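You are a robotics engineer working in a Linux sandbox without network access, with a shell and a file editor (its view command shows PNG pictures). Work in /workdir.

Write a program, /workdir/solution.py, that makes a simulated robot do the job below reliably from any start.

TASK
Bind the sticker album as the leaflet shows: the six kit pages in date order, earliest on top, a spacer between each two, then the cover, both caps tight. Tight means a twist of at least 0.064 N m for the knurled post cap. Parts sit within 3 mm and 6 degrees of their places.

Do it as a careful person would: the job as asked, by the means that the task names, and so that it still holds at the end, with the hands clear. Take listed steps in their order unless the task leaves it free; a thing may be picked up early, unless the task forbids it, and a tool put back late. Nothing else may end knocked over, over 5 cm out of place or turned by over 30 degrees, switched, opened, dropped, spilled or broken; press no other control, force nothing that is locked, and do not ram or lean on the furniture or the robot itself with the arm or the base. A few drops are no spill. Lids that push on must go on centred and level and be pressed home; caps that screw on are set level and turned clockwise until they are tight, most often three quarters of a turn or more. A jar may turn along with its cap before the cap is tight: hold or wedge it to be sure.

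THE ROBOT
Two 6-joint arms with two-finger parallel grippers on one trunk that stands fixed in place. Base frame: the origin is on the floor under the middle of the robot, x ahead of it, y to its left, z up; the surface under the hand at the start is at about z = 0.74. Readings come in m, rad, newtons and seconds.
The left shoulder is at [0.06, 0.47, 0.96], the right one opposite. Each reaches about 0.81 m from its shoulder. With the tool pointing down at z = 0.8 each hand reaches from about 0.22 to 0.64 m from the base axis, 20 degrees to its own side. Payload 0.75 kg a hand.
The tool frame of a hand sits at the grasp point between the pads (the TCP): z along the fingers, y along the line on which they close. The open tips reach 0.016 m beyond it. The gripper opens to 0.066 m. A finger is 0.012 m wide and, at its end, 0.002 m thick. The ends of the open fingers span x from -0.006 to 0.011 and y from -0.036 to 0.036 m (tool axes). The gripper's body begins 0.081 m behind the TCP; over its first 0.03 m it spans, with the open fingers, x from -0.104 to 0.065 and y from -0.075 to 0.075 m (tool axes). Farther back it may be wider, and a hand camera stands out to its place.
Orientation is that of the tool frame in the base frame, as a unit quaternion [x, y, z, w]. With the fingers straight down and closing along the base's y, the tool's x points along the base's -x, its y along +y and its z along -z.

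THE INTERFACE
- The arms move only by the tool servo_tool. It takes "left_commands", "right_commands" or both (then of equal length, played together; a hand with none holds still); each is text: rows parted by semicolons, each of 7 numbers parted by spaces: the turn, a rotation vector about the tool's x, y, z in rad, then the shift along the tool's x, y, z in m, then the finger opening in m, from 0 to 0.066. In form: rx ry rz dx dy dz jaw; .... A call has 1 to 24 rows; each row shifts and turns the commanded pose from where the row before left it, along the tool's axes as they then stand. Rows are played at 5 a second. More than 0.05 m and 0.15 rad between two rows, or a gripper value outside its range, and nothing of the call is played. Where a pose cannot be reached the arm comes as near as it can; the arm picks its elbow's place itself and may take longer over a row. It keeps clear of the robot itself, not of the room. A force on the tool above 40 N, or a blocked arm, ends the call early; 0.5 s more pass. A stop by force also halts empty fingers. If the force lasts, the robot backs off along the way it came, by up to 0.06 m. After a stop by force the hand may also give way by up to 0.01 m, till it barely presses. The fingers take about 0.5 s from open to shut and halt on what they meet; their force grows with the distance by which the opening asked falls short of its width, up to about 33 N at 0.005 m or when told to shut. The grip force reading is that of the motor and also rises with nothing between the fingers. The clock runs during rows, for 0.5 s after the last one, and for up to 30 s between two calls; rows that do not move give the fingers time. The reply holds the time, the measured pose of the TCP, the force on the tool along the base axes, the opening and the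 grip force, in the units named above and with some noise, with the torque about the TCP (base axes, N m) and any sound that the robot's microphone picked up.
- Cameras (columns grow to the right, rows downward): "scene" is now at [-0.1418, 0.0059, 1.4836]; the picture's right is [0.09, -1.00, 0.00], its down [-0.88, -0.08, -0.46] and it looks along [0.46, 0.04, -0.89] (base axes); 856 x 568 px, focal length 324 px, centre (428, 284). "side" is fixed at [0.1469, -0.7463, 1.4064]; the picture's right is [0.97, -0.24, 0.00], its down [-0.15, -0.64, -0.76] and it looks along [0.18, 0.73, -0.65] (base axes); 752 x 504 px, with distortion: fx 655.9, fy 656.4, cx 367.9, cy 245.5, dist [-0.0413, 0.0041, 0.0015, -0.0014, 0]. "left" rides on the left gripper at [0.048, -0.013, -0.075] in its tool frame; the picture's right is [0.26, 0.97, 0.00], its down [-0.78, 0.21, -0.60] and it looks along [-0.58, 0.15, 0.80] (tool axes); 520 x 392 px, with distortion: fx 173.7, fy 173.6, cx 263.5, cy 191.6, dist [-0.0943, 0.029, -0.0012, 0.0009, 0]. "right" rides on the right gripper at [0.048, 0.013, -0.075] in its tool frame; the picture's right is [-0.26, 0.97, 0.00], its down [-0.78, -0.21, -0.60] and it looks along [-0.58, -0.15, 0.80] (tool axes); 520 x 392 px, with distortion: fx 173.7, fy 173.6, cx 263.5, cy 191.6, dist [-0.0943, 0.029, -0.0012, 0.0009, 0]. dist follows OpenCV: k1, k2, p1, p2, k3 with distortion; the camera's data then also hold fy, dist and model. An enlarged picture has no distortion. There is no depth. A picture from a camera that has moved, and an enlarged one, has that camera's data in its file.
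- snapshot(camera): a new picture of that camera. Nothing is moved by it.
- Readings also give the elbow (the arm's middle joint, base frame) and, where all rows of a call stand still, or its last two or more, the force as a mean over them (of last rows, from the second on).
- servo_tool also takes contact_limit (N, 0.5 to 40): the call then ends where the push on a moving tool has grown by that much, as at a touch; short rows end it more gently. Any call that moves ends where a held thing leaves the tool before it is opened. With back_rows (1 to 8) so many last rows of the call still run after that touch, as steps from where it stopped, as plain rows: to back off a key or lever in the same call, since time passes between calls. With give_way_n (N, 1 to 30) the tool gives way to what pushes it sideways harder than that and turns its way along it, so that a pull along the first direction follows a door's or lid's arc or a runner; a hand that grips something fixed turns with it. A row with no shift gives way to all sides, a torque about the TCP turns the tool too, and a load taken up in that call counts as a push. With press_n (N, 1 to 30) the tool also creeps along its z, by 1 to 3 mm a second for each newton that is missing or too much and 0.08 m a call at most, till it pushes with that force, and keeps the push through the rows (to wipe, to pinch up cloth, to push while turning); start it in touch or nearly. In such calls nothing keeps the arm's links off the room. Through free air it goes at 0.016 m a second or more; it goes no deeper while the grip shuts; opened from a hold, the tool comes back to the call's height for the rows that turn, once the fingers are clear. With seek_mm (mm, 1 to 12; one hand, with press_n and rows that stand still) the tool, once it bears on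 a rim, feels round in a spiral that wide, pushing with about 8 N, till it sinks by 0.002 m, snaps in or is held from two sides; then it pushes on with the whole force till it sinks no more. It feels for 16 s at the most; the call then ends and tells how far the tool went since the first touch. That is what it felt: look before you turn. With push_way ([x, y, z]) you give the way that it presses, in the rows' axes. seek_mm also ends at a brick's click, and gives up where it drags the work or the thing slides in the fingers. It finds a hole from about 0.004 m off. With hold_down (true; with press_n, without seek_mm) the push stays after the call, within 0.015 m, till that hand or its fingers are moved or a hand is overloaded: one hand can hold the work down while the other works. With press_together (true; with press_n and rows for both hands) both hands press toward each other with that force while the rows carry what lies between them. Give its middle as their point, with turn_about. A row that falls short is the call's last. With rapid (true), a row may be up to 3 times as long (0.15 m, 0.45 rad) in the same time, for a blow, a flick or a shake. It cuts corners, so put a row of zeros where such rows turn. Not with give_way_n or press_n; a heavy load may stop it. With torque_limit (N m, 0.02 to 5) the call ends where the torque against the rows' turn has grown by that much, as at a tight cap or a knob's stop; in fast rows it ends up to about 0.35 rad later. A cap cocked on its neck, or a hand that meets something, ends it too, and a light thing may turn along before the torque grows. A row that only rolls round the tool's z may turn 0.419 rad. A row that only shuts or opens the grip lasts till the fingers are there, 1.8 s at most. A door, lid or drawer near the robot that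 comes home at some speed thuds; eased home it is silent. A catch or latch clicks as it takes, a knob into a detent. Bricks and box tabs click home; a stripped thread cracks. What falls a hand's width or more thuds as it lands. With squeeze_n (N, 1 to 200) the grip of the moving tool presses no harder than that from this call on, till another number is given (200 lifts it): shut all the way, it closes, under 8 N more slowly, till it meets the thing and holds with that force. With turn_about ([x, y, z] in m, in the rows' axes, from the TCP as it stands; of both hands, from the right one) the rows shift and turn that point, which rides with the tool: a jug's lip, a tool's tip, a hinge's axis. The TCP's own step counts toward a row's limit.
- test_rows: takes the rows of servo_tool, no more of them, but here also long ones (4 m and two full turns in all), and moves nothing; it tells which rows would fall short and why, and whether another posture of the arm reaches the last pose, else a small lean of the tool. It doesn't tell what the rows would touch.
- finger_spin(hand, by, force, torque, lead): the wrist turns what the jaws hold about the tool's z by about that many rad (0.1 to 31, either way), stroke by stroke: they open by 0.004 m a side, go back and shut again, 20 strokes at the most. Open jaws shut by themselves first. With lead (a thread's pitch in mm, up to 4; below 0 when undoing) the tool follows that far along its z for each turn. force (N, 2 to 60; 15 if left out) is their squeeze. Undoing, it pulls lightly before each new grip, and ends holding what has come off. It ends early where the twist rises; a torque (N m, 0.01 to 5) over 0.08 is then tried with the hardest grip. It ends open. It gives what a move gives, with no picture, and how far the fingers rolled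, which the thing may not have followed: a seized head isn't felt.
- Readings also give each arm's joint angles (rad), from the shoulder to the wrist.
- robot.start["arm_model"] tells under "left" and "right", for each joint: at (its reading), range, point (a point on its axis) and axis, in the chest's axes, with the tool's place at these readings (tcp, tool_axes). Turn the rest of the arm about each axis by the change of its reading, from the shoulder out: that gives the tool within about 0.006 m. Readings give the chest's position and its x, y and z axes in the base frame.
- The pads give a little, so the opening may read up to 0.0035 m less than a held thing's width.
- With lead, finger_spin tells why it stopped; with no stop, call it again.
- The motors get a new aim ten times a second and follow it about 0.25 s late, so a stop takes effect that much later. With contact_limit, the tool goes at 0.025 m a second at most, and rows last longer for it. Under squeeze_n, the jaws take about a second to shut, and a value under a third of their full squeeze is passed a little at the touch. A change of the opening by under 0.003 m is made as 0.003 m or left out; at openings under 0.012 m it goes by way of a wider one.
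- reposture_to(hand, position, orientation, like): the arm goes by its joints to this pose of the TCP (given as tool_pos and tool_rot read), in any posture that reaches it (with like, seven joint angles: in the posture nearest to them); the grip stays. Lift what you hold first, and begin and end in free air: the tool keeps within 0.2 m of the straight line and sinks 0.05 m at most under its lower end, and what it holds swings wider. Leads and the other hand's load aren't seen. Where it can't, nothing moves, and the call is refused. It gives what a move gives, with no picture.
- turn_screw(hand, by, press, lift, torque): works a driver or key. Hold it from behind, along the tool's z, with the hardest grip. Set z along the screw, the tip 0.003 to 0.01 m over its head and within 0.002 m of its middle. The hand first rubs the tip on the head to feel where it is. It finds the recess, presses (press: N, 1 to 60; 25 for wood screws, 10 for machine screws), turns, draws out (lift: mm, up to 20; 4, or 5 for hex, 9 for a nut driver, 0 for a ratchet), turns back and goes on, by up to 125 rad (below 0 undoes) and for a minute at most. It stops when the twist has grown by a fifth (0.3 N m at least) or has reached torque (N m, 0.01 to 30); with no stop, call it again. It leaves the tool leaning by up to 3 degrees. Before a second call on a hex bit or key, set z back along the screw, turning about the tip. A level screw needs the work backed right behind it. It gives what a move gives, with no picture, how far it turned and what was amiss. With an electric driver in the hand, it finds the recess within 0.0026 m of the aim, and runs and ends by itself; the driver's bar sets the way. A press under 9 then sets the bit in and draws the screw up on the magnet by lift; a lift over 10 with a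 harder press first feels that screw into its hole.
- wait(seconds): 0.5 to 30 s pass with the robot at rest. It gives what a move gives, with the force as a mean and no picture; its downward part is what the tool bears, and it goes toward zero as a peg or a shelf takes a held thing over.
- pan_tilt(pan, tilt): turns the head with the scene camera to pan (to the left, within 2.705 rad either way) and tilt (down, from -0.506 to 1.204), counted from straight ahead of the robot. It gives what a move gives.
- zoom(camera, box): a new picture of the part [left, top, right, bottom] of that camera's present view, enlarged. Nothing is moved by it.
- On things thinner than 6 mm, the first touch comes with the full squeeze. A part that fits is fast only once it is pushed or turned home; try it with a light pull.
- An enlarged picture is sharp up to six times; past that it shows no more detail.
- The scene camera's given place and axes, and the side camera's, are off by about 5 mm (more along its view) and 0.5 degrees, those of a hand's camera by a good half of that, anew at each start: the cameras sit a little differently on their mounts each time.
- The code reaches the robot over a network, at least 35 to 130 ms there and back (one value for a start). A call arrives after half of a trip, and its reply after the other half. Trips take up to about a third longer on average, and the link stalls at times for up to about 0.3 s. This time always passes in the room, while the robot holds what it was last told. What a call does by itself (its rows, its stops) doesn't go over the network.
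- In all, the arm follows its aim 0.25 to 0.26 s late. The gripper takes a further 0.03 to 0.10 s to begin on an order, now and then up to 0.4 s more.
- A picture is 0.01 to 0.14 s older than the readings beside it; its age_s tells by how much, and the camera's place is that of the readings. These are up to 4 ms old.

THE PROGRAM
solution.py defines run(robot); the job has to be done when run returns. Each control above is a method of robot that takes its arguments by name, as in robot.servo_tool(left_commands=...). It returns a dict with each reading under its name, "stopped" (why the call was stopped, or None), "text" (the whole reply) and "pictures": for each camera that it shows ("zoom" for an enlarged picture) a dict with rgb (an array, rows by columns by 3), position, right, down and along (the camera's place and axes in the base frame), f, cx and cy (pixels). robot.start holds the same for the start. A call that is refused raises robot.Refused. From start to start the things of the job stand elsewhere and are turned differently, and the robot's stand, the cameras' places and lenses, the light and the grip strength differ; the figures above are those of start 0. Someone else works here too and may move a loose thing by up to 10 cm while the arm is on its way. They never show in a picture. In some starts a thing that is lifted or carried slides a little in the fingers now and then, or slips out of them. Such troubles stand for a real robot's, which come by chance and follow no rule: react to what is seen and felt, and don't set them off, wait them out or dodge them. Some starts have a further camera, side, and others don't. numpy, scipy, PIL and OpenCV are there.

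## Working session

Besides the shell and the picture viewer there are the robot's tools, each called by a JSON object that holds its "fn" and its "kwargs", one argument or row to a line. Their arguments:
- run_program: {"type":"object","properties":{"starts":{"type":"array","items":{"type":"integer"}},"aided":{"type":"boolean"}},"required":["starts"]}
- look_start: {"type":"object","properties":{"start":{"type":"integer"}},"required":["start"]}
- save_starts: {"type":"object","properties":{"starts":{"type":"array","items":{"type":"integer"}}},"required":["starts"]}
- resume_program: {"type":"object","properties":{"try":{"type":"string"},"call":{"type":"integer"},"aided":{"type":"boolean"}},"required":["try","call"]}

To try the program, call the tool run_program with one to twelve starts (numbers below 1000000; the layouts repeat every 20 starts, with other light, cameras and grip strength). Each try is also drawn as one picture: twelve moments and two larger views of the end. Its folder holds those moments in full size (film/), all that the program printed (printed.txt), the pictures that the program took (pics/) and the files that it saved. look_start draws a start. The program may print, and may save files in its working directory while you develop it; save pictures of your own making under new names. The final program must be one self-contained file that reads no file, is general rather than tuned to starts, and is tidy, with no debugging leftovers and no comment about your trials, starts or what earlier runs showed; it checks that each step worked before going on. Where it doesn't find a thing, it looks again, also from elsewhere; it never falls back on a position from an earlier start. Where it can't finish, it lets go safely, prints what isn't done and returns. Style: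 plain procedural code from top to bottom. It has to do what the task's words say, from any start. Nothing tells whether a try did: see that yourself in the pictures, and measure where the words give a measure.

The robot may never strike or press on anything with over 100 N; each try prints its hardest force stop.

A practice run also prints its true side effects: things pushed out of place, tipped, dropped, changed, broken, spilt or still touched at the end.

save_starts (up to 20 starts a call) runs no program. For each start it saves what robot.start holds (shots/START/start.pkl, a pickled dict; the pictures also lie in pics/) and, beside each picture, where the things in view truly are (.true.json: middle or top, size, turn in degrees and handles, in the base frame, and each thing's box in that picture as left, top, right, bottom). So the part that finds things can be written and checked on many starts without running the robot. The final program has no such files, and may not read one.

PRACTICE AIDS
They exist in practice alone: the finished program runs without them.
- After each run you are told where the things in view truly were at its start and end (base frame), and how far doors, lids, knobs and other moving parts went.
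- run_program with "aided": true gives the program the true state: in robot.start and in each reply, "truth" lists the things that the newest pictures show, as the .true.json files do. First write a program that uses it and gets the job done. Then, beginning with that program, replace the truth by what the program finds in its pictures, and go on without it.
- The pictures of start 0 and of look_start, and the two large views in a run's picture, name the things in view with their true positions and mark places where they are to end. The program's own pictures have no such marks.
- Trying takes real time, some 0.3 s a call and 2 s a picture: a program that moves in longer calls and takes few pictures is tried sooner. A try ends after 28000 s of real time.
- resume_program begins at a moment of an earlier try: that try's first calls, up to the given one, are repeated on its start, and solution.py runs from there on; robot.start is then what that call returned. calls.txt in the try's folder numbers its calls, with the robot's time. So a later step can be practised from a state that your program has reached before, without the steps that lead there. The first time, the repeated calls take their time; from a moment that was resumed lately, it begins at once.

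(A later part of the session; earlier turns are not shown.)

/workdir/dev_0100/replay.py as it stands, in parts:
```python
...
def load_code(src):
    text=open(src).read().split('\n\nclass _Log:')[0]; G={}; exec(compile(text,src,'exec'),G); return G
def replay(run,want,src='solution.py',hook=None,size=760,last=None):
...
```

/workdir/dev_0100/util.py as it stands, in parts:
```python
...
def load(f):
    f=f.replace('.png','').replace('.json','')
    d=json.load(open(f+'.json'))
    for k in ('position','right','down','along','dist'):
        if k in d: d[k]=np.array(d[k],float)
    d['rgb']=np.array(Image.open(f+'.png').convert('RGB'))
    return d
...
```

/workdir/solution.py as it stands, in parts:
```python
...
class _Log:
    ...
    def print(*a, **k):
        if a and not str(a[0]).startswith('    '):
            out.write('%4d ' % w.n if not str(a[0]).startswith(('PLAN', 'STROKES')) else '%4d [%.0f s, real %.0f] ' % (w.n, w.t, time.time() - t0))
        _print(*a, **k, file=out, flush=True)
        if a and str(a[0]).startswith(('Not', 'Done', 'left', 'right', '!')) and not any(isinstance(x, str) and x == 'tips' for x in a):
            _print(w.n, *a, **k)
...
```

View /workdir/tmp/a.png

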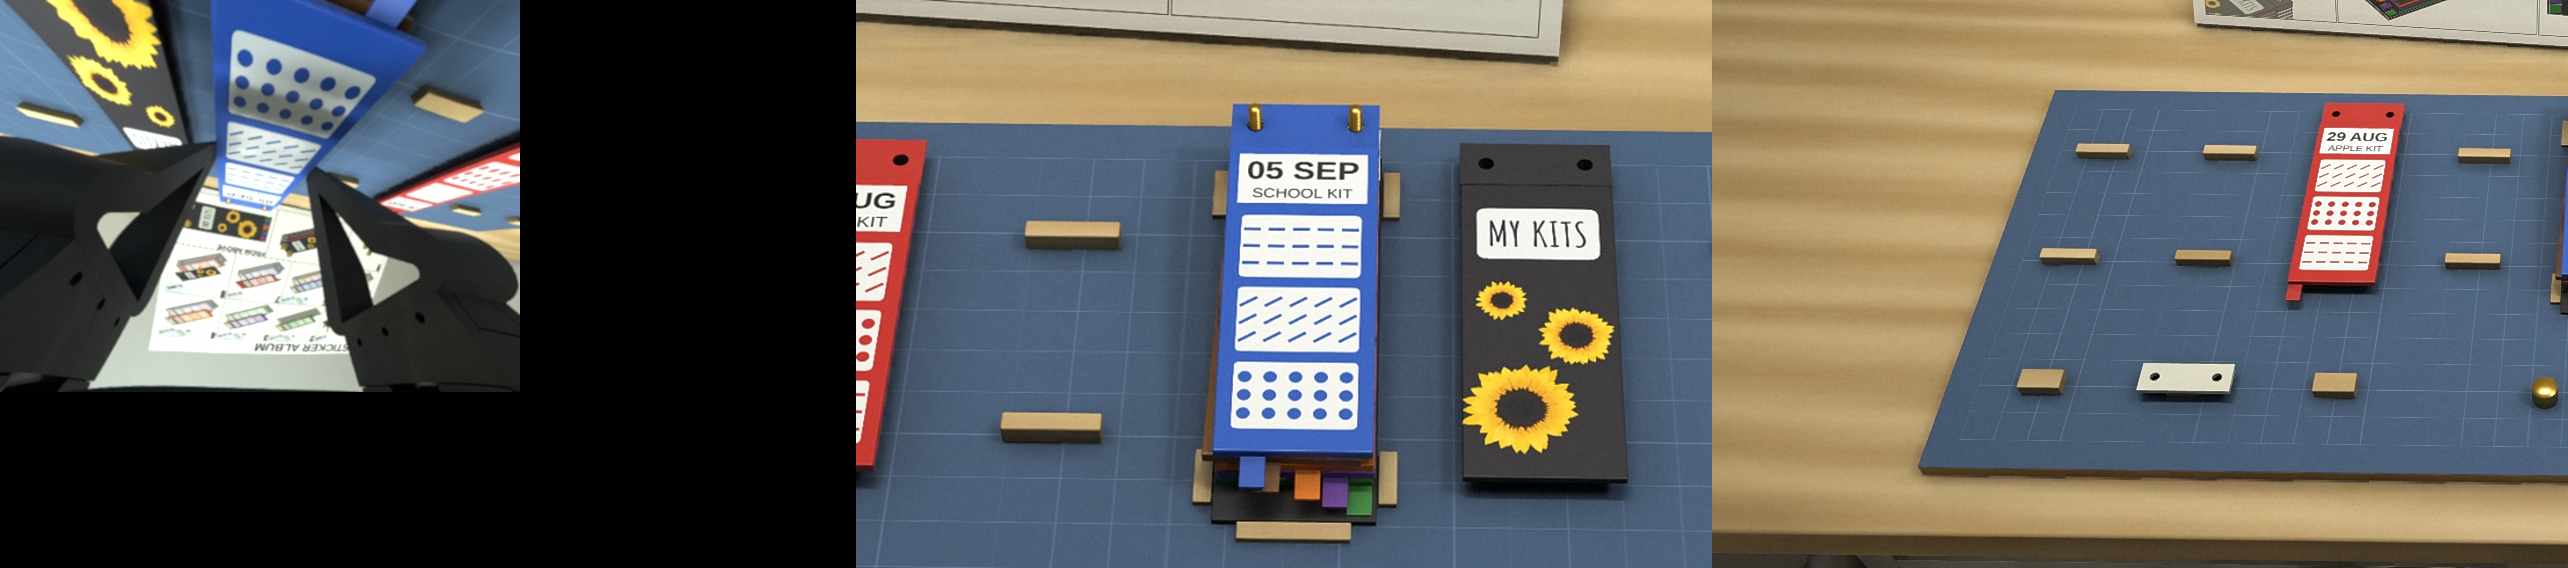

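```bash
cd /workdir; cat dev/c_arm.py dev/e_hand.py | grep -v '^$' | head -330
```

```text
# ---------------------------------------------------------------- the arms
# An arm is steered by its "tips" frame: the tool's axes, at the middle between the fingertips.
JOINTS = [0, 1, 3, 4, 5, 6]
OPEN = 0.066
DOWN = np.diag([-1.0, 1.0, -1.0])
DEAD_BAND = np.array([2.5, 19.0, 8.0, 4.5, 4.5, 4.5]) * 1e-3      # half of each joint's friction lag, rad
SAG = np.array([0.0, 19.0, 8.0, 0.0, 0.0, 0.0]) * 1e-3            # the joint's mean offset from its aim
STIFFNESS = np.array([250.0, 250.0, 250.0, 28.0, 28.0, 28.0])     # N m per rad
WRIST_REACH = 0.597
LOCAL_ERROR = np.array([0.5 * MM] * 3 + [0.12 * DEG] * 3)
def make_arm(start, name):
    model = start["arm_model"][name]
    chest = np.array(start["chest position"])
    axes = np.array(model["axis"])[JOINTS]
    arm = {"name": name, "at": np.array(model["at"])[JOINTS], "range": np.array(model["range"])[JOINTS],
           "axes": axes / np.linalg.norm(axes, axis=1)[:, None], "points": np.array(model["point"])[JOINTS] + chest,
           "home": pose(chest + model["tcp"], Rotation.from_matrix(np.transpose(model["tool_axes"])).as_matrix()),
           "way": np.zeros(6), "lag": np.array([SAG + DEAD_BAND, SAG - DEAD_BAND]), "jaw": OPEN, "held": None, "tips": pose((0.003, 0, 0.016)),
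           "known": False, "parked": False}
    note_readings(arm, start)
    arm["aim"] = arm["read"]
    # Errors of the readings: joint offsets, camera mount, stand, and a rest that changes from place to place.
    arm["error"] = np.zeros(24)
    arm["doubt"] = np.diag(np.r_[[0.01] * 3, 0.03, 0.02, 0.08, [0.003] * 3, [0.008] * 3,
                                 [0.012] * 3, [0.008] * 3, LOCAL_ERROR] ** 2)
    arm["last_look"] = arm["read"]
    return arm
def forward(arm, q):
    """Tool pose and Jacobian at joint angles q."""
    T, axes, points = np.eye(4), [], []
    for axis, point, turn in zip(arm["axes"], arm["points"], rot(arm["axes"] * (q - arm["at"])[:, None])):
        axes.append(T[:3, :3] @ axis)
        points.append(apply(T, point))
        T = T @ pose(point - turn @ point, turn)
    T = T @ arm["home"]
    return T, np.vstack([np.cross(axes, T[:3, 3] - np.array(points)).T, np.transpose(axes)])
def joints_for(arm, T, q):
    for _ in range(30):
        now, J = forward(arm, q)
        miss = gap(T, now)
        if abs(miss).max() < 2e-6:
            break
        step = np.linalg.solve(J.T @ J + 1e-7 * np.eye(6), J.T @ miss)
        q = q + step * min(1.0, 0.3 / abs(step).max())
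        q[2] = max(q[2], 0.1)
    return q
def note_readings(arm, reply):
    name = arm["name"]
    arm["read"] = pose(reply[name + "_tool_pos"], Rotation.from_quat(reply[name + "_tool_rot"]).as_matrix())
    arm["q"] = joints_for(arm, arm["read"], np.array(reply[name + "_joint angles"])[JOINTS])
    arm["width"] = reply[name + "_gripper_width"]
    arm["force"] = np.array(reply[name + "_contact_force"])
    arm["torque"] = np.array(reply[name + "_torque"])
def error_map(arm, q):
    """How the errors of the readings shift and turn the tool at joint angles q."""
    T, J = forward(arm, q)
    stand = np.eye(6)
    stand[:3, 3:] = np.cross(np.eye(3), T[:3, 3] - (0.45, 0.0, MAT_Z)).T
    return np.hstack([J, np.kron(np.eye(2), T[:3, :3]), stand, np.eye(6)])
def true_tool(arm):
    return nudged(arm["read"], error_map(arm, arm["q"]) @ arm["error"])
def tips_of(arm):
    return true_tool(arm) @ arm["tips"]
def camera_of(arm):
    return true_tool(arm) @ arm["mount"]
def joints_at(arm, tips, q):
    """The joint readings at which the fingertips truly have this pose."""
    tool = tips @ inv(arm["tips"])
    for _ in range(2):
        q = joints_for(arm, nudged(tool, -error_map(arm, q) @ arm["error"]), q)
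    return q
def learn_error(arm, tool, doubt):
    """Kalman update from a true tool pose that was seen with this covariance."""
    keep = np.ones(24)
    keep[18:] = np.exp(-np.linalg.norm(gap(arm["read"], arm["last_look"]) * [1, 1, 1, 0.2, 0.2, 0.2]) / 0.1 - 0.1)
    x = arm["error"] * keep
    P = arm["doubt"] * np.outer(keep, keep) + np.diag((1 - keep ** 2) * np.r_[np.zeros(18), LOCAL_ERROR] ** 2)
    A = error_map(arm, arm["q"])
    gain = P @ A.T @ np.linalg.inv(A @ P @ A.T + doubt)
    arm["error"] = x + gain @ (gap(tool, arm["read"]) - A @ x)
    arm["doubt"] = P - gain @ A @ P
    arm["last_look"], arm["known"] = arm["read"], True
def note_move(job, arm, aim, reply):
    """Take in the reply to a move. Gives the reason if the robot stopped early."""
    for each in job["arms"]:
        note_readings(each, reply)
    arm["aim"], arm["parked"] = aim, False
    if reply["stopped"]:
        print(arm["name"], "arm stopped:", reply["stopped"])
        arm["aim"], arm["way"] = arm["read"], np.zeros(6)
    return reply["stopped"]
def send(job, arm, aims, **options):
    """Play commanded tool poses as rows. Gives the reason if the robot stopped early."""
    for first in range(0, len(aims), 24):
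        batch = [arm["aim"], *aims[first:first + 24]]
        steps = [inv(a) @ b for a, b in zip(batch, batch[1:])]
        rows = "; ".join(" ".join("%.7f" % v for v in [*rotvec(step), *step[:3, 3], arm["jaw"]]) for step in steps)
        stop = note_move(job, arm, batch[-1], job["robot"].servo_tool(**{arm["name"] + "_commands": rows}, **options))
        if stop:
            return stop
    return None
def joint_aim(arm, q, before, push=(0, 0, 0)):
    """The aim that takes the joints from before to q: it leads by their friction lag and by what gives the tool this push (N)."""
    arm["way"] = np.clip(arm["way"] + (q - before) / 0.003, -1, 1)
    lag = (arm["lag"] * (1 + np.outer([-1, 1], arm["way"])) / 2).sum(0)
    return q - lag + push @ forward(arm, q)[1][:3] / STIFFNESS
def follow(job, arm, path, push=(0, 0, 0), trim=(0, 0), grip_first=False):
    """Move through joint angles, with the aim shifted sideways by trim."""
    if any(q[2] < 0.25 or (q < arm["range"][:, 0]).any() or (q > arm["range"][:, 1] + 0.02).any() for q in path):
        raise Setback("the %s arm does not reach there" % arm["name"])
    aims, last = [arm["aim"]] * grip_first, arm["aim"]
    for before, q in zip([arm["q"], *path], path):
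        aim = flat(*trim, 0) @ forward(arm, joint_aim(arm, q, before, push))[0]
        whole = gap(aim, last)
        count = int(max(np.linalg.norm(whole[:3]) / 0.048, np.linalg.norm(whole[3:]) / 0.145)) + 1
        aims += [nudged(last, whole * (k + 1) / count) for k in range(count)]
        last = aim
    return send(job, arm, aims)
def step_to(job, arm, q):
    """Make a short move straight in the joints, which ends more exactly than rows do."""
    aim = joint_aim(arm, q, arm["q"])
    T = forward(arm, aim)[0]
    try:
        reply = job["robot"].reposture_to(hand=arm["name"], position=T[:3, 3].tolist(), like=np.insert(aim, 2, 0).tolist(),
                                          orientation=Rotation.from_matrix(T[:3, :3]).as_quat().tolist())
    except job["robot"].Refused:
        print("! refused")  #dbg
        return send(job, arm, [nudged(arm["aim"], gap(T, arm["aim"]) * share) for share in (0.33, 0.66, 1)])
    return note_move(job, arm, T, reply) or note_move(job, arm, T, job["robot"].wait(seconds=0.5))
def line(arm, waypoints, step):
    """Joint angles along straight lines from where the fingertips are through these poses."""
    path, here, q = [], tips_of(arm), arm["q"]
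    for there in waypoints:
        whole = gap(there, here)
        count = int(max(np.linalg.norm(whole[:3]) / step, np.linalg.norm(whole[3:]) / 0.11)) + 1
        for k in range(count):
            q = joints_at(arm, nudged(here, whole * (k + 1) / count), q)
            path.append(q)
        here = there
    return path
def move(job, arm, *waypoints, step=0.03):
    return follow(job, arm, line(arm, waypoints, step))
def raised(T, height):
    return nudged(T, np.array([0, 0, height, 0, 0, 0]))
def at_height(T, z):
    return raised(T, z - T[2, 3])
def settle(job, arm, tips, trust=0.8):
    """Come down to a pose with every joint sliding, which ends far more exactly than a small step does.
    In backing off for this the shoulder goes first, so that the hand doesn't dip.
    """
    q = joints_at(arm, tips, arm["q"])
    sinking = q - joints_at(arm, raised(tips, 0.010), q)
    way = np.where(abs(sinking) > 0.002, np.sign(sinking), [1, 1, -1, 1, -1, 1])
    back = sinking + way * [0.010, 0.012, 0.014, 0.020, 0.020, 0.020]
    climb = forward(arm, q)[1][2]
    back[1] -= max(0.011 + climb @ back, 0.0) / climb[1]
    lifted = arm["q"].copy()
    lifted[1] = min(lifted[1], q[1] - back[1])
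    stop = follow(job, arm, [lifted, q - back, q - back]) or step_to(job, arm, q)
    if not stop:
        arm["lag"] = arm["lag"] + trust * np.clip(arm["q"] - q, -0.03, 0.03)
    return stop
def set_jaw(job, arm, opening, **options):
    arm["jaw"] = opening
    return send(job, arm, [arm["aim"]] * 2, **options)
def leaning(yaw, pitch):
    """Tool axes with the fingers closing across the heading yaw and the wrist leaning back from it."""
    return rot([0, 0, yaw]) @ rot([0, -pitch, 0]) @ DOWN
def park(job, arm):
    if not arm["parked"]:
        here = tips_of(arm)
        side = np.sign(arm["points"][0, 1])
        move(job, arm, at_height(here, max(here[2, 3], MAT_Z + 0.11)), pose((0.27, 0.5 * side, 0.97), DOWN), step=0.04)
        arm["parked"] = True
# ---------------------------------------------------------------- the hand cameras
def finger_edges(width):
    """The outline of both fingertips in the tips frame: end, far inner edge and near outer edge."""
    rows = []
    for side in (-1, 1):
        near, far = (np.array([x, side * width / 2 / MM, 0]) for x in (5.07, -5.07))
        for start, way, into in ((near, far - near, (0, 0, -1)), (far, 14 * np.array([-0.351, side * 0.098, -1]), (1, 0, 0)),
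                                 (near + (0, side * 1.6, 0), 8 * np.array([0.197, side * 0.448, -1]), (-1, 0, 0))):
            rows += [np.r_[(start + way * share) * MM, way * 0.1 * MM, into, WOOD_EDGE] for share in (0.25, 0.5, 0.75)]
    return np.array(rows)
def find_fingertips(job, arm):
    """Measure where the fingertips lie before the hand's camera, whose mount is known only roughly."""
    step_to(job, arm, arm["q"])
    job["wide"][arm["name"]] = snapshot(job, arm["name"])
    arm["mount"] = inv(arm["read"]) @ job["wide"][arm["name"]]["read"]
    for opening in (0.045, 0.030, 0.056):
        set_jaw(job, arm, opening)
        edges = finger_edges(arm["width"])
        guess = inv(arm["mount"]) @ arm["tips"]
        view = zoom(job, arm["name"], apply(guess, corners((-0.022, 0.016, -0.012 - opening / 2, 0.012 + opening / 2), -0.004)))
        fits = [fit_edges([view], edges, guess @ flat(x, y, 0), [0.004] * 3 + [0.3 * DEG] * 3, (0.004, 0.002, 0.001), guess)
                for x in (0, -0.003, 0.003) for y in (0, -0.003, 0.003)]
        T, _, _, fitted = max(fits, key=lambda fit: fit[3].sum())
        print(arm["name"], "tips", fitted.sum(), (arm["mount"] @ T)[:3, 3] / MM, rotvec(arm["mount"] @ T) / DEG)  #dbg
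        if fitted.mean() > 0.75:
            arm["tips"] = arm["mount"] @ T
            return
    raise Unfinished("the %s fingertips were not seen" % arm["name"])
def lying(job):
    """(name, pose) of all that lies on the board."""
    return [("back", job["back"]), *job["bound"].items(), *job["parts"].items()]
def board_colours(job):
    """Points scattered over the board and round it, and the colours that they should have."""
    spots = np.random.default_rng(0).uniform((-0.19, -0.39, 0), (0.19, 0.39, 0), (14000, 3))
    on_mat = (abs(spots[:, :2]) < MAT_HALF).all(1)
    points, colours = apply(job["board"], spots), np.where(on_mat[:, None], MAT, WOOD).astype(np.float32)
    for name, T in lying(job):
        local = apply(inv(T), points) / MM
        colour = paint(name, local[:, 0], local[:, 1])
        painted = ~np.isnan(colour[:, 0])
        colours[painted], points[painted, 2] = colour[painted], T[2, 3] + OUTLINE[kind_of(name)][4] * MM
    return points, colours
def colour_guess(job, view, camera, pivot, blockers):
    """The pivot's rough pose in the camera's frame, from the colours of all that lies on the board."""
    points, colours = board_colours(job)
    near = np.random.default_rng(1).random(len(points)) < (0.15 / np.linalg.norm(points - camera[:3, 3], axis=1)) ** 2
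    use = near & in_picture(view, project(view, apply(inv(camera), points)), -20) & ~hidden(points, camera[:3, 3], blockers)
    return search_colours(view, apply(inv(pivot), points[use][:1500]), colours[use][:1500], inv(camera) @ pivot,
                          np.array([0.007] * 3 + [3 * DEG] * 3))[0]
def look(job, arm):
    """Take a picture with the hand's camera and learn from the board in it where the hand truly is.
    Gives whether the board was made out, by edges that run both ways.
    """
    view = job["wide"][arm["name"]] = snapshot(job, arm["name"])
    arm["read"] = view["read"] @ inv(arm["mount"])
    camera = camera_of(arm)
    pivot = pose(tips_of(arm)[:3, 3])
    blockers = [(kind_of(name), T) for name, T in lying(job)]
    if arm["held"]:
        blockers.append((kind_of(arm["held"]), tips_of(arm) @ arm["grip"]))
    edges = np.vstack(job["marks"] + [moved_edges(T, EDGES[kind_of(name)]) for name, T in job["parts"].items()
                                      if abs(T[2, 3] - MAT_Z - RISER) < 1e-4])
    edges = moved_edges(inv(pivot), edges[~hidden(edges[:, :3], camera[:3, 3], blockers)])
    edges = edges[in_picture(view, project(view, apply(inv(camera) @ pivot, edges[:, :3])), -40)]
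    across = abs(edges[:, 6]) > abs(edges[:, 7])
    A = error_map(arm, arm["q"])[:3]
    unsure = np.sqrt(np.trace(A @ arm["doubt"] @ A.T)) > 0.002
    expected = inv(camera) @ pivot
    guess = expected if arm["known"] else colour_guess(job, view, camera, pivot, blockers)
    best, best_score, best_share = None, 0, 0
    for x, y in sorted([(x, y) for x in (0, -0.006, 0.006) for y in (0, -0.006, 0.006)], key=np.linalg.norm):
        T, doubt, shown, fitted = fit_edges([view], edges, guess @ flat(x, y, 0), [0.005] * 3 + [2 * DEG] * 3, (0.004, 0.002, 0.0012), guess)
        share = min((fitted & way).sum() / ((shown & way).sum() + 6) for way in (across, ~across))
        score = share + 2 * fitted.sum() / (shown.sum() + 12) - (not unsure) * np.linalg.norm(gap(T, guess)[:3]) / 0.04
        if score > best_score:
            best, best_score, best_share = (pivot @ inv(T) @ inv(arm["mount"]), doubt), score, share
            note = ((x, y), [(int((shown & way).sum()), int((fitted & way).sum())) for way in (across, ~across)])  #dbg
        if best_share > (0.6 if unsure else 0.45):
            break
    print("  look", arm["name"], "%.2f" % best_share, unsure, best and note, "moved", best and (gap(best[0] @ arm["tips"], tips_of(arm)) / UNITS).round(1), "sd", best and (np.sqrt(np.diag(best[1])) / UNITS).round(2))  #dbg
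    if best_share > 0.3:
        learn_error(arm, best[0], 4 * best[1] + np.diag([0.1 * MM] * 3 + [0.03 * DEG] * 3) ** 2)
    return best_share > 0.3
def search(job, wanted):
    """Look for a part that the scene camera misses with the hands' cameras, from over each half of the board."""
    for arm in job["arms"]:
        park(job, arm)
    for arm, side in zip(job["arms"], (1, -1)):
        move(job, arm, job["board"] @ pose((-0.1, 0.15 * side, 0.22), leaning(0, 12 * DEG)))
        look(job, arm)
        views = board_pictures(job, arm["name"], camera_of(arm))
        T = fit_board(job, views, camera_of(arm), [0.005] * 3 + [DEG] * 3)
        park(job, arm)
        if T is not None:
            found = find_parts(job, views, job["board"] @ inv(T))
            job["parts"].update({name: U for name, U in found.items() if name.split()[0] == wanted})
def fit_near(views, camera, name, T, spread, pivot=0.0):
    """Pose of a part that lies or is held about at T, seen from close by, and the share of its edges that fit.
    The spread is that of shifts along the part's axes and of turns about the point at x = pivot.
    """
    kind, offset = kind_of(name), flat(pivot, 0, 0)
    guess = inv(camera) @ T @ offset
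    if kind in ("spacer", "cap"):
        edges, reaches, views = EDGES["shaded spacer" if kind == "spacer" else kind], (0.0012, 0.0008, 0.0005), views[-1:]
        upward = np.cross(inv(guess)[:3, 3], (0, 1, 0))
        variant = np.array([0, 1.7 * MM, 0, 0, 0, 0] if spread[1] > MM else [0, 0, 0, 0, 1.7 * spread[4], 0])
        starts = [guess @ pose(shift * upward / np.linalg.norm(upward) + way * variant[:3], way * variant[3:])
                  for shift in np.linspace(-0.005, 0.005, 19) for way in (0, -1, 1)]
    else:
        edges, reaches = EDGES[kind], (0.002, 0.001, 0.0007)
        x0, x1, y0, y1, top = OUTLINE[kind]
        spots = np.random.default_rng(0).uniform((x0, y0, top), (x1, y1, top), (1000, 3))
        colours = paint(name, spots[:, 0], spots[:, 1])
        painted = ~np.isnan(colours[:, 0])
        starts = [guess, search_colours(views[0], apply(inv(offset), spots[painted] * MM), colours[painted], guess, np.array(spread), 10)[0]]
    fits = [fit_edges(views, moved_edges(inv(offset), edges), start, spread, reaches, guess) for start in starts]
    U, _, shown, fitted = max(fits, key=lambda fit: fit[3].sum())
    return camera @ U @ inv(offset), fitted.sum() / max(shown.sum(), 0.4 * len(edges))
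```

```bash
cd /workdir; sed -n '/^def find_parts/,/^def [a-z_]*(.*):$/p' dev/*.py | head -5; grep -n "^def " dev/b_vis.py dev/d_look.py dev/e_hand.py dev/f_plan.py | cut -c1-110
```

```text
def find_parts(job, views, camera):
    """The poses of all loose parts in these pictures, by name; the pages are told apart by their colours."""
    loose = find_flat_parts(job, views, camera)
    parts = {"cover": T for T in loose["cover"][:1]}
    parts.update({"spacer %d" % k: T for k, T in enumerate(loose["spacer"])})
dev/b_vis.py:10:def box_edges(box, z, sort, corner=0.0, piece=11.0):
dev/b_vis.py:24:def ring_edges(y, z, radius, sort, angles):
dev/b_vis.py:29:def hole_edges(z, sort, angles=range(0, 360, 45)):
dev/b_vis.py:33:def shaded_spacer_edges():
dev/b_vis.py:40:def cap_edges():
dev/b_vis.py:45:def grid_edges():
dev/b_vis.py:53:def moved_edges(T, edges):
dev/b_vis.py:71:def kind_of(name):
dev/b_vis.py:75:def inside(box, x, y, margin=0.0):
dev/b_vis.py:79:def paint(name, x, y):
dev/b_vis.py:106:def view_of(picture):
dev/b_vis.py:114:def project(view, points):
dev/b_vis.py:126:def in_picture(view, pixels, margin=1):
dev/b_vis.py:131:def sample(image, pixels):
dev/b_vis.py:137:def hidden(points, eye, blockers):
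dev/b_vis.py:149:def measure_edges(view, edges, reach):
dev/b_vis.py:191:def fit_edges(views, edges, T, spread, reaches, prior=None):
dev/b_vis.py:223:def colour_features(rgb):
dev/b_vis.py:229:def search_colours(view, points, colours, T, spread, rounds=14):
dev/d_look.py:8:def snapshot(job, camera):
dev/d_look.py:12:def zoom(job, camera, points):
dev/d_look.py:23:def corners(box, z=0.0):
dev/d_look.py:27:def top_view(views, camera, frame, box, size):
dev/d_look.py:41:def board_pictures(job, name, camera):
dev/d_look.py:46:def fit_board(job, views, camera, spread):
dev/d_look.py:52:def find_board(job):
dev/d_look.py:80:def matches(image, name, size, count):
dev/d_look.py:114:def fit_flat_part(views, camera, kind, T, spread, reaches=(0.004, 0.002, 0.001)):
dev/d_look.py:121:def frame_colour(views, camera, T):
dev/d_look.py:133:def hue_and_value(share):
dev/d_look.py:137:def over_posts(job, camera, T):
dev/d_look.py:144:def on_posts(job, camera, T):
dev/d_look.py:149:def centre_of(name, T):
dev/d_look.py:153:def covered(points, margin, things):
dev/d_look.py:162:def levelled(job, views, camera, name, T):
dev/d_look.py:174:def find_flat_parts(job, views, camera):
dev/d_look.py:197:def find_caps(job, views, camera, others):
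dev/d_look.py:218:def find_parts(job, views, camera):
dev/d_look.py:235:def survey(job):
dev/e_hand.py:5:def finger_edges(width):
dev/e_hand.py:16:def find_fingertips(job, arm):
dev/e_hand.py:36:def lying(job):
dev/e_hand.py:41:def board_colours(job):
dev/e_hand.py:54:def colour_guess(job, view, camera, pivot, blockers):
dev/e_hand.py:63:def look(job, arm):
dev/e_hand.py:100:def search(job, wanted):
dev/e_hand.py:115:def fit_near(views, camera, name, T, spread, pivot=0.0):
dev/f_plan.py:10:def strain(job, arm, tips, exact=False):
dev/f_plan.py:35:def cap_grip(pitch):
dev/f_plan.py:40:def grips(name):
dev/f_plan.py:51:def grip_strain(job, arm, T, poses, exact=False):
dev/f_plan.py:55:def floor_under(job, name, T, poses, margin=2):
dev/f_plan.py:69:def cramping(job, name, T, poses, margin=2):
dev/f_plan.py:76:def faces(name, T):
dev/f_plan.py:83:def resting_places(job, names):
dev/f_plan.py:105:def plan_carry(job, names, goal):
```

```bash
cd /workdir; sed -n '78,260p' dev/d_look.py; cat dev/f_plan.py
```

```text
def matches(image, name, size, count):
    """The best places (score, x, y, yaw) of a part's pattern in a top view of SURVEY_BOX."""
    kind = kind_of(name)
    x0, x1, _, y1, _ = OUTLINE[kind]
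    middle = (x0 + x1) / 2
    radius = int(np.hypot((x1 - x0) / 2 + 6, y1 + 6) * MM / size) + 1
    u, v = np.meshgrid(*[np.arange(-radius, radius + 1) * size / MM] * 2)
    channels = slice(0, 3 if kind == "cover" else 1)
    features = colour_features(image)[..., channels]
    energy = (features ** 2).sum(2)
    best, best_yaw = np.full(image.shape[:2], -1.0), np.zeros(image.shape[:2])
    for yaw in np.arange(0, 180 if kind == "spacer" else 360, 4) * DEG:
        x, y = middle + u * np.cos(yaw) + v * np.sin(yaw), v * np.cos(yaw) - u * np.sin(yaw)
        mask = inside(OUTLINE[kind], x, y, 5 if kind == "spacer" else 0).astype(np.float32)
        colour = paint(name, x, y)
        pattern = colour_features(np.where(np.isnan(colour), np.float32(MAT), colour))[..., channels]
        pattern = (pattern - pattern[mask > 0].mean(0)) * mask[..., None]
        product, spread = 0, cv2.filter2D(energy, -1, mask)
        for k in range(pattern.shape[2]):
            product = product + cv2.filter2D(features[..., k], -1, pattern[..., k])
            spread -= cv2.filter2D(features[..., k], -1, mask) ** 2 / mask.sum()
        score = product / np.sqrt((pattern ** 2).sum() * (np.maximum(spread, 0) + 200 * mask.sum()))
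        best_yaw[score > best] = yaw
        best = np.maximum(best, score)
    places = []
    for _ in range(count):
        row, column = np.unravel_index(best.argmax(), best.shape)
        yaw = wrap(best_yaw[row, column])
        centre = flat(SURVEY_BOX[0] + column * size, SURVEY_BOX[2] + row * size, 0, yaw)
        places.append((best[row, column], centre @ flat(-middle * MM, 0, 0)))
        cv2.circle(best, (int(column), int(row)), int(0.014 / size), -1, -1)
    return places


def fit_flat_part(views, camera, kind, T, spread, reaches=(0.004, 0.002, 0.001)):
    """Refine a part's pose T. Gives the pose, which of its edges fitted, and their share of those in view."""
    centre = flat(EDGES[kind][:, 0].mean(), 0, 0)
    seen, _, shown, fitted = fit_edges(views, moved_edges(inv(centre), EDGES[kind]), inv(camera) @ T @ centre, spread, reaches)
    return camera @ seen @ inv(centre), fitted, fitted.sum() / max(shown.sum(), 1)


def frame_colour(views, camera, T):
    """A page's colour between its white panels, as a share of their white."""
    border = [[x, y, 4] for x in (-14.5, -43.8, -78.4, -112.5, -149) for y in range(-20, 21, 5)]
    white = [[x, y, 4] for x in (-49, -74, -83, -108, -117, -142) for y in range(-16, 17, 4)]
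    found = []
    for points in (border, white):
        pixels = [project(view, apply(inv(camera) @ T, np.array(points) * MM)) for view in views]
        found.append(np.median(np.vstack([sample(view["rgb"], p[:, None])[in_picture(view, p), 0]
                                          for view, p in zip(views, pixels)]), axis=0))
    return found[0] / found[1]


def hue_and_value(share):
    return np.r_[(share - share.mean()) / np.linalg.norm(share - share.mean()), share.max()]


def over_posts(job, camera, T):
    """A pose seen from afar, slid along the line of sight to the posts' line, in the back cover's frame."""
    ray = inv(job["back"])[:3, :3] @ (T[:3, 3] - camera[:3, 3])
    local = inv(job["back"]) @ T
    return nudged(local, np.r_[-ray * local[0, 3] / ray[0], 0, 0, 0])


def on_posts(job, camera, T):
    local = over_posts(job, camera, T)
    return abs(local[1, 3]) < 0.004 and -0.002 < local[2, 3] < POST_TOP and abs(local[1, 0]) < 0.08


def centre_of(name, T):
    return apply(T, (sum(OUTLINE[kind_of(name)][:2]) / 2 * MM, 0, 0))


def covered(points, margin, things):
    """Which points lie over or under one of the things, each a (name, pose)."""
    result = np.zeros(points.shape[:-1], bool)
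    for name, T in things:
        local = apply(inv(T), points) / MM
        result |= inside(OUTLINE[kind_of(name)], local[..., 0], local[..., 1], margin / MM)
    return result


def levelled(job, views, camera, name, T):
    """Depth is what a far camera sees worst: put a part that lies level onto its riser or onto the mat."""
    middle = centre_of(name, T)
    on_riser = not job["risers"] or any(np.linalg.norm(centre_of(*riser)[:2] - middle[:2]) < 0.012 for riser in job["risers"])
    z = MAT_Z + RISER * on_riser
    if tilt_of(T) > 2 * DEG or abs(middle[2] - z) > 0.0055:
        return T
    ray = middle - camera[:3, 3]
    guess = flat(*(T[:3, 3] + ray * (z - middle[2]) / ray[2])[:2], z, yaw_of(T))
    return fit_flat_part(views, camera, kind_of(name), guess, [0.004, 0.004, 1e-5, 1e-4, 1e-4, 0.05], (0.002, 0.001))[0]


def find_flat_parts(job, views, camera):
    """Poses of the pages, the cover and the spacers that lie about, by kind."""
    size = 0.002
    image = top_view(views, camera, raised(job["board"], 0.010), SURVEY_BOX, size)
    found = {"page": [], "cover": [], "spacer": []}
    for name, count in (("red", 20), ("cover", 3), ("spacer", 12)):
        kind = kind_of(name)
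        tries = []
        for score, place in matches(image, name, size, count):
            if score > 0.45 and centre_of(name, place)[0] < LEAFLET_X - 0.015:
                guess = raised(job["board"] @ place, RISER - 0.001)
                turned = guess @ flat(2 * EDGES[kind][:, 0].mean(), 0, 0, np.pi)
                for T in (guess, turned) if kind == "page" else (guess,):
                    T, fitted, share = fit_flat_part(views, camera, kind, T, [0.004, 0.004, 0.004, 0.02, 0.02, 0.05])
                    tries.append((fitted.mean() + 0.2 * score, T, fitted, share))
        for _, T, fitted, share in sorted(tries, key=lambda t: -t[0]):
            taken = covered(apply(T, EDGES[kind][:, :3]), 0.003, [(name, U) for U in found[kind]])
            if share > 0.5 and (fitted & ~taken).mean() > 0.35:
                found[kind].append(T)
    return {kind: [levelled(job, views, camera, kind, T) for T in poses if not on_posts(job, camera, T)]
            for kind, poses in found.items()}


def find_caps(job, views, camera, others):
    """Rough places of the brass caps that stand about."""
    size, frame = 0.001, raised(job["board"], CAP_HEIGHT / 2)
    red, green, blue = np.moveaxis(top_view(views, camera, frame, SURVEY_BOX, size), 2, 0)
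    x, y = np.meshgrid(np.arange(*SURVEY_BOX[:2], size), np.arange(*SURVEY_BOX[2:], size))
    points = apply(frame, np.dstack([x, y, 0 * x]))
    behind = hidden(points.reshape(-1, 3), camera[:3, 3], [(kind_of(name), T) for name, T in job["bound"].items()])
    free = ~covered(points, 0.006, others) & ~behind.reshape(x.shape) & (x < LEAFLET_X)
    brass = (blue < 0.55 * green) & (green > 0.62 * red) & (green < red) & (red > 30) & free
    shape = cv2.getStructuringElement(cv2.MORPH_ELLIPSE, (21, 17)).astype(np.float32)
    ring = np.pad(shape, 6) / shape.sum() * 1.4 - 0.4 / shape.sum()
    score = cv2.filter2D(brass.astype(np.float32), -1, ring)
    caps = []
    while score.max() > 0.35 and len(caps) < 2:
        row, column = np.unravel_index(score.argmax(), score.shape)
        print("cap score", score.max())  #dbg
        caps.append(job["board"] @ flat(x[row, column], y[row, column], 0))
        cv2.circle(score, (int(column), int(row)), 14, 0, -1)
    return caps


def find_parts(job, views, camera):
    """The poses of all loose parts in these pictures, by name; the pages are told apart by their colours."""
    loose = find_flat_parts(job, views, camera)
    parts = {"cover": T for T in loose["cover"][:1]}
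    parts.update({"spacer %d" % k: T for k, T in enumerate(loose["spacer"])})
    names = [name for name in PAGES if name not in job["bound"]]
    if loose["page"] and names:
        cost = [[np.linalg.norm(hue_and_value(frame_colour(views, camera, T))
                                - hue_and_value(np.divide(PAGES[name][1], WHITE))) ** 2 for name in names] for T in loose["page"]]
        parts.update({names[n]: loose["page"][p] for p, n in zip(*linear_sum_assignment(cost)) if cost[p][n] < 0.4})
    job["risers"] = job["risers"] or list(parts.items())
    caps = find_caps(job, views, camera, [("back", job["back"]), *parts.items()])
    parts.update({"cap %d" % k: T for k, T in enumerate(caps)})
    print("  parts", "; ".join("%s %s %s" % (n, ((inv(job["board"]) @ T)[:3, 3] / MM).round(), (rotvec(inv(job["board"]) @ T) / DEG).round()) for n, T in parts.items()))  #dbg
    return parts


def survey(job):
    """Find all loose parts anew with the scene camera."""
    for arm in job["arms"]:
        park(job, arm)
    views = board_pictures(job, "scene", job["scene"])
    T = fit_board(job, views, job["scene"], [0.003, 0.003, 1e-5, 1e-5, 1e-5, 0.5 * DEG])
    if T is not None:
        job["scene"] = job["board"] @ inv(T)
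    job["parts"] = find_parts(job, views, job["scene"])


# ---------------------------------------------------------------- what each arm can reach

GRIPPER = np.array([[x, y, z] for x in np.linspace(-0.104, 0.065, 9) for y in np.linspace(-0.075, 0.075, 7)
                    for z in (-0.097, -0.127)] + [[x, 0, z] for x in (-0.04, 0.04) for z in (-0.16, -0.2, -0.24)])
GRIP_PLACES = {"spacer": (0, -3), "page": (-70, -85, -100, -115), "cover": (-65, -80, -95, -110)}


def strain(job, arm, tips, exact=False):
    """For each of a stack of poses: zero if easy, growing toward the limits of reach and room, infinite beyond.

    An arm that is nearly stretched moves unevenly, which counts for more where the work has to be exact.
    """
    wrist = (tips @ inv(arm["tips"]) @ (0, 0, -0.1997, 1))[:, :3] - arm["error"][12:15] - arm["points"][1]
    distance = np.linalg.norm(wrist, axis=1)
    ahead = wrist * (1, 1, 0) / np.hypot(*wrist[:, :2].T)[:, None]
    forearm_slope = np.arccos(np.minimum(distance / 0.6058, 1)) - np.arcsin(wrist[:, 2] / distance)
    wrist_bend = np.arctan2(-tips[:, 2, 2], (tips[:, :3, 2] * ahead).sum(1)) - forearm_slope
    wrist_roll = abs(np.arctan2((tips[:, :3, 1] * ahead).sum(1), np.cross(ahead, tips[:, :3, 1])[:, 2]))
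    points = GRIPPER @ np.swapaxes(tips[:, :3, :3], 1, 2) + tips[:, None, :3, 3]
    x, y, z = np.moveaxis(apply(inv(job["back"]), points), -1, 0)
    album = max([T[2, 3] - MAT_Z for T in job["bound"].values()], default=0)
    board = z - np.where(inside(OUTLINE["back"], x / MM, y / MM, 10), album, 0.006)
    platform = np.maximum(points[..., 0] - 0.18, points[..., 2] - 0.835)
    leaflet = 0.87 * (0.066 + 0.565 * z - x)
    room = np.minimum(board, np.minimum(platform, leaflet)).min(1)
    cost = (np.maximum(distance - 0.56, 0) / 0.02) ** 2 + (np.maximum(0.03 - room, 0) / 0.015) ** 2
    cost += (np.maximum(28 * DEG - wrist_bend, 0) / (8 * DEG)) ** 2 + 0.25 * wrist_roll ** 2
    cost += (np.maximum(distance - (0.572 if exact else 0.584), 0) / (0.006 if exact else 0.003)) ** 2
    turned = (tips[:, 1, 1] < -0.1) | (wrist_roll > 158 * DEG)
    return np.where((distance < WRIST_REACH) & (room > 0.008) & (wrist_bend > 8 * DEG) & ~turned, cost, np.inf)


def cap_grip(pitch):
    """The fingertips' pose on a cap: the pads' middle on its axis, the tips clear of what it stands on."""
    return pose((0, 0, 0.0095 + 0.002 * np.sin(pitch)), leaning(0, pitch)) @ pose((0, 0, 0.0055))


def grips(name):
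    """Ways to take a part: the fingertips' poses in its frame, and how awkward each is."""
    if kind_of(name) == "cap":
        pitches = np.arange(0, 49, 3)
        return np.array([cap_grip(pitch * DEG) for pitch in pitches]), (pitches / 20) ** 2
    places = GRIP_PLACES[kind_of(name)]
    choices = [(x, pitch) for x in places for pitch in range(0, 49, 3)]
    return (np.array([pose((x * MM, 0, 0), leaning(0, pitch * DEG)) for x, pitch in choices]),
            np.array([((pitch - 10) / 15) ** 2 + ((x - places[0]) / (4 if places[0] == 0 else 30)) ** 2 for x, pitch in choices]))


def grip_strain(job, arm, T, poses, exact=False):
    return np.maximum(strain(job, arm, T @ poses, exact), strain(job, arm, raised(T, 0.035) @ poses, exact))


def floor_under(job, name, T, poses, margin=2):
    """For each grip on a part at T, the height of the highest thing on which the open fingers would come down."""
    side = OUTLINE[kind_of(name)][3]
    pads = np.array([[x, way * (side + y), 0] for x in (-10, -2, 6) for y in (1, 5, 9) for way in (-1, 1)]) * MM
    points = apply(T, poses[:, None, :3, 3] * (1, 0, 0) + pads)
    floor = np.full(len(poses), MAT_Z)
    for other, U in lying(job):
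        if other != name:
            outline, local = OUTLINE[kind_of(other)], apply(inv(U), points)
            top = apply(U, local * (1, 1, 0) + (0, 0, outline[4] * MM))[..., 2]
            floor = np.maximum(floor, (top * inside(outline, local[..., 0] / MM, local[..., 1] / MM, margin)).max(1))
    return floor


def cramping(job, name, T, poses, margin=2):
    """For each grip: much if something is in the fingers' way, some if leaning fingertips can't get below a thin part."""
    room = apply(T, poses[:, :3, 3] * (1, 0, 0))[:, 2] - floor_under(job, name, T, poses, margin)
    lean = np.maximum(np.arccos(-poses[:, 2, 2]) - 30 * DEG, 0) / (3 * DEG)
    return 40.0 * (room < -0.002) + lean ** 2 * (room < 0.003) * (kind_of(name) != "cap")


def faces(name, T):
    """The poses that stand for the same placing of a part."""
    if kind_of(name) == "cap":
        return [flat(*T[:3, 3], yaw * DEG) for yaw in sorted(range(-90, 91, 15), key=abs)]
    return sorted([T, T @ flat(0, 0, 0, np.pi)], key=lambda U: -U[0, 0]) if kind_of(name) == "spacer" else [T]


def resting_places(job, names):
    """Where such a part can wait for another grip: (cost, pose, the part that lies there now), on a riser or on the mat."""
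    kind = kind_of(names[0])
    x0, x1, y0, y1, _ = OUTLINE[kind]
    outline = np.array([[x, y, 0] for x in np.linspace(x0, x1, 2 + (x1 - x0) // 10) for y in np.linspace(y0, y1, 7)]) * MM
    middle = flat(-(x0 + x1) / 2 * MM, 0, 0)
    spots = np.array([job["board"] @ flat(x, y, 0, yaw * DEG) @ middle for x in np.arange(-0.151, -0.04, 0.004)
                      for y in np.arange(-0.2, 0.2, 0.01) for yaw in (0, -20, 20, -45, 45, -80, 80, -90, 90)])
    others = [thing for thing in lying(job) if [thing[0]] != names]
    points = outline @ np.swapaxes(spots[:, :3, :3], 1, 2) + spots[:, None, :3, 3]
    spots = spots[~(covered(points, 0.005, others + job["risers"]) | (points[..., 0] < 0.195)).any(1)]
    places = [(11, T, None) for T in spots[::1 + len(spots) // 300]]
    for first, T in job["risers"]:
        if kind_of(first) == kind:
            for yaw in range(-60, 61, 10) if kind == "spacer" else (0,):
                place = faces(first, T)[0] @ flat(0, 0, 0, yaw * DEG)
                there = [thing[0] for thing in others if covered(apply(place, outline), 0.005, [thing]).any()]
                if len(there) < 2:
                    places.append((7 + abs(yaw) / 40, place, (there or [None])[0]))
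    return places


def plan_carry(job, names, goal):
    """Choose among these parts, the arms and the grips: (name, arm, its pose, grip, where to, whether that is the goal).

    A part that no arm can bring straight to its goal goes first to a place from which one can.
    """
    poses, awkward = grips(names[0])
    arms = job["arms"]
    starts = [(name, k, T, awkward + grip_strain(job, arm, T, poses) + cramping(job, name, T, poses) + 8 * arm["misses"]["take"])
              for name in names for T in faces(name, job["parts"][name]) for k, arm in enumerate(arms)]
    goals = [min(faces(names[0], goal), key=lambda U: (awkward + grip_strain(job, arm, U, poses, True)).min()) for arm in arms]
    ends = [grip_strain(job, arm, U, poses, True) + 4 * arm["misses"]["thread"] for arm, U in zip(arms, goals)]
    options = [(cost + ends[k], name, k, T, goals[k]) for name, k, T, cost in starts]
    if min(option[0].min() for option in options) > 7 + 9 * (kind_of(names[0]) == "cap"):
        for detour, place, owner in resting_places(job, names):
            tight = cramping(job, owner or (names[0] if len(names) == 1 else kind_of(names[0])), place, poses, 6)
            there = [grip_strain(job, arm, place, poses) + tight for arm in arms]
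            onward = detour + min((awkward + a + b).min() for a, b in zip(there, ends))
            options += [(onward + cost + there[k], name, k, T, place) for name, k, T, cost in starts if owner in (None, name)]
    cost, name, k, T, target = min(options, key=lambda option: option[0].min())
    if cost.min() == np.inf:
        raise Setback("the %s lies out of reach" % names[0])
    grip = poses[cost.argmin()]
    print("PLAN", name, arms[k]["name"], "cost %.1f" % cost.min(), "x %.0f pitch %.0f" % (grip[0, 3] / MM, np.arccos(-grip[2, 2]) / DEG), "direct yaws %.0f %.0f d %.0f" % (yaw_of(T) / DEG, yaw_of(target) / DEG, 1000 * np.linalg.norm((at_height(target, MAT_Z + 0.036) @ grip @ inv(arms[k]["tips"]) @ (0, 0, -0.1997, 1))[:3] - arms[k]["error"][12:15] - arms[k]["points"][1])) if target is goals[k] else ((inv(job["board"]) @ target)[:3, 3].round(3), round(yaw_of(target) / DEG)))  #dbg
    return name, arms[k], T, grip, target, target is goals[k]
```

```bash
cd /workdir; cat > dev/lagtrace.py <<'E'
"""lagtrace.py RUN lo hi: replay; print lag, way, joint error after follow calls"""
import sys; sys.path.insert(0,'/workdir/dev'); import replay, numpy as np, io, contextlib, pickle
run,lo,hi=sys.argv[1],int(sys.argv[2]),int(sys.argv[3])
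s,L=pickle.load(open(f'runs/{run}/log.pkl','rb'))
G=replay.load_code(f'runs/{run}/solution.py')
np.set_printoptions(linewidth=200,suppress=True)
name=sys.argv[4]
arm=G['make_arm'](s,name)
aim=None
# reconstruct commanded joints from rows
from scipy.spatial.transform import Rotation
for n,f,kw,r in L:
    if name+'_tool_pos' not in r: continue
    if aim is None: aim=arm['read']
    rows=[]
    if f=='servo_tool' and name+'_commands' in kw:
        for row in kw[name+'_commands'].split(';'):
            v=np.array(row.split(),float); aim=aim@G['pose'](v[3:6],v[:3]); rows.append(aim)
    elif f=='reposture_to' and kw['hand']==name:
        aim=G['pose'](kw['position'],Rotation.from_quat(kw['orientation']).as_matrix()); rows=[aim]
    G['note_readings'](arm,r)
    if r['stopped']: aim=arm['read']
    if lo<=n<=hi and rows:
        qs=[G['joints_for'](arm,T,arm['q']) for T in rows]
        print(n,f[:5],'q',(arm['q']*1e3).round(0)[:3],'q-aim',((arm['q']-qs[-1])*1e3).round(0),'sh aims',(np.array(qs)[:,1]*1e3).round(0),'z %.1f'%(arm['read'][2,3]*1e3), 'el aims',(np.array(qs)[[0,len(qs)//2,-1],2]*1e3).round(0))
E
python dev/lagtrace.py 037_start23 824 854 left
```

```text
824 servo q [879. 975. 940.] q-aim [ -6.  -1.  33.   6. -17.  -5.] sh aims [978. 870. 836. 807. 785. 768. 757. 752. 753. 817. 832. 849. 871. 900. 934. 976.] z 804.2 el aims [ 914. 1261.  907.]
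826 servo q [881. 978. 934.] q-aim [ -4.   1.  28.   1. -12.  -3.] sh aims [976.] z 804.6 el aims [907. 907. 907.]
827 servo q [ 735.  812. 1264.] q-aim [ -8.  27.  14.  -5. -19.  -4.] sh aims [1003.  907.  872.  843.  820.  803.  791.  786.  785.] z 801.5 el aims [ 883. 1181. 1250.]
828 servo q [611. 970. 949.] q-aim [ -7. -18.  37.  -0. -35.  -6.] sh aims [835. 846. 862. 884. 912. 947. 989.] z 798.8 el aims [1218. 1119.  911.]
829 servo q [611. 980. 928.] q-aim [ -6.  -1.  21.  -0.  -8. -12.] sh aims [981.] z 798.7 el aims [908. 908. 908.]
830 servo q [882. 968. 951.] q-aim [ -5.  -8.  43.   2. -17.   5.] sh aims [981. 923. 870. 835. 807. 785. 768. 757. 752. 752. 817. 832. 849. 871. 899. 934. 976.] z 805.3 el aims [ 908. 1262.  907.]
831 servo q [883. 970. 944.] q-aim [ -3.  -6.  37.  -2. -12.   7.] sh aims [976.] z 806.2 el aims [907. 907. 907.]
832 servo q [ 736.  808. 1268.] q-aim [ -7.  29.  10.  -5. -16.  -3.] sh aims [1003.  904.  868.  838.  815.  797.  785.  779.  779.] z 802.8 el aims [ 879. 1187. 1258.]
833 servo q [610. 971. 944.] q-aim [ -6. -14.  29.  -3. -27.  -8.] sh aims [830. 841. 857. 880. 908. 943. 985.] z 800.0 el aims [1223. 1125.  915.]
834 servo q [610. 976. 936.] q-aim [-3. 22.  2.  1.  2. -8.] sh aims [954.] z 799.6 el aims [934. 934. 934.]
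835 servo q [ 771.  796. 1250.] q-aim [ -4.   6.  32.   7. -11.  -4.] sh aims [954. 872. 839. 811. 789. 772. 760. 753. 751. 789.] z 816.1 el aims [ 934. 1223. 1218.]
837 servo q [ 774.  796. 1251.] q-aim [ -2.   6.  33. -11. -15.  12.] sh aims [789.] z 816.5 el aims [1218. 1218. 1218.]
838 servo q [ 774.  796. 1249.] q-aim [ -1.   7.  31. -12. -11.  13.] sh aims [789. 789.] z 816.5 el aims [1218. 1218. 1218.]
839 servo q [ 777.  772. 1243.] q-aim [-2. 40. 31. -7. -9. 11.] sh aims [733.] z 831.6 el aims [1212. 1212. 1212.]
840 servo q [-167. -445. 2228.] q-aim [-12.  10.  18.   6.  -7. -14.] sh aims [ 692.  662.  551.  449.  351.  258.  167.   78.   -9.  -93. -174. -250. -319. -378. -424. -455.] z 993.7 el aims [1194. 2001. 2209.]
841 servo q [883. 915. 931.] q-aim [ -4. -10.  49.   0. -18.   9.] sh aims [-414. -377. -329. -273. -209. -140.  -66.   10.   88.  168.  249.  332.  417.  504.  596.  694.  801.  925.] z 840.6 el aims [2244. 1884.  882.]
843 servo q [871. 921. 932.] q-aim [  3. -13.  47.  -6. -15.  18.] sh aims [921. 935. 935.] z 836.9 el aims [898. 885. 885.]
844 repos q [880. 965. 950.] q-aim [-5.  4.  6.  8. -1. -5.] sh aims [961.] z 806.4 el aims [944. 944. 944.]
847 servo q [872. 948. 889.] q-aim [ 3. 62.  2. -0. -2.  3.] sh aims [886. 886. 886.] z 834.2 el aims [946. 888. 888.]
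848 repos q [883. 974. 947.] q-aim [-3.  5.  3.  4.  2. -1.] sh aims [968.] z 803.2 el aims [944. 944. 944.]
851 servo q [612. 968. 922.] q-aim [  5.   2.  23.  -7. -13.   5.] sh aims [968. 856. 822. 794. 772. 755. 745. 739. 741. 809. 822. 839. 861. 890. 924. 966.] z 808.1 el aims [ 944. 1255.  899.]
853 servo q [ 770.  792. 1241.] q-aim [ -4.  13.  23.   6. -12. -10.] sh aims [966. 861. 828. 801. 779. 762. 750. 743. 741. 779.] z 822.1 el aims [ 899. 1215. 1218.]
```

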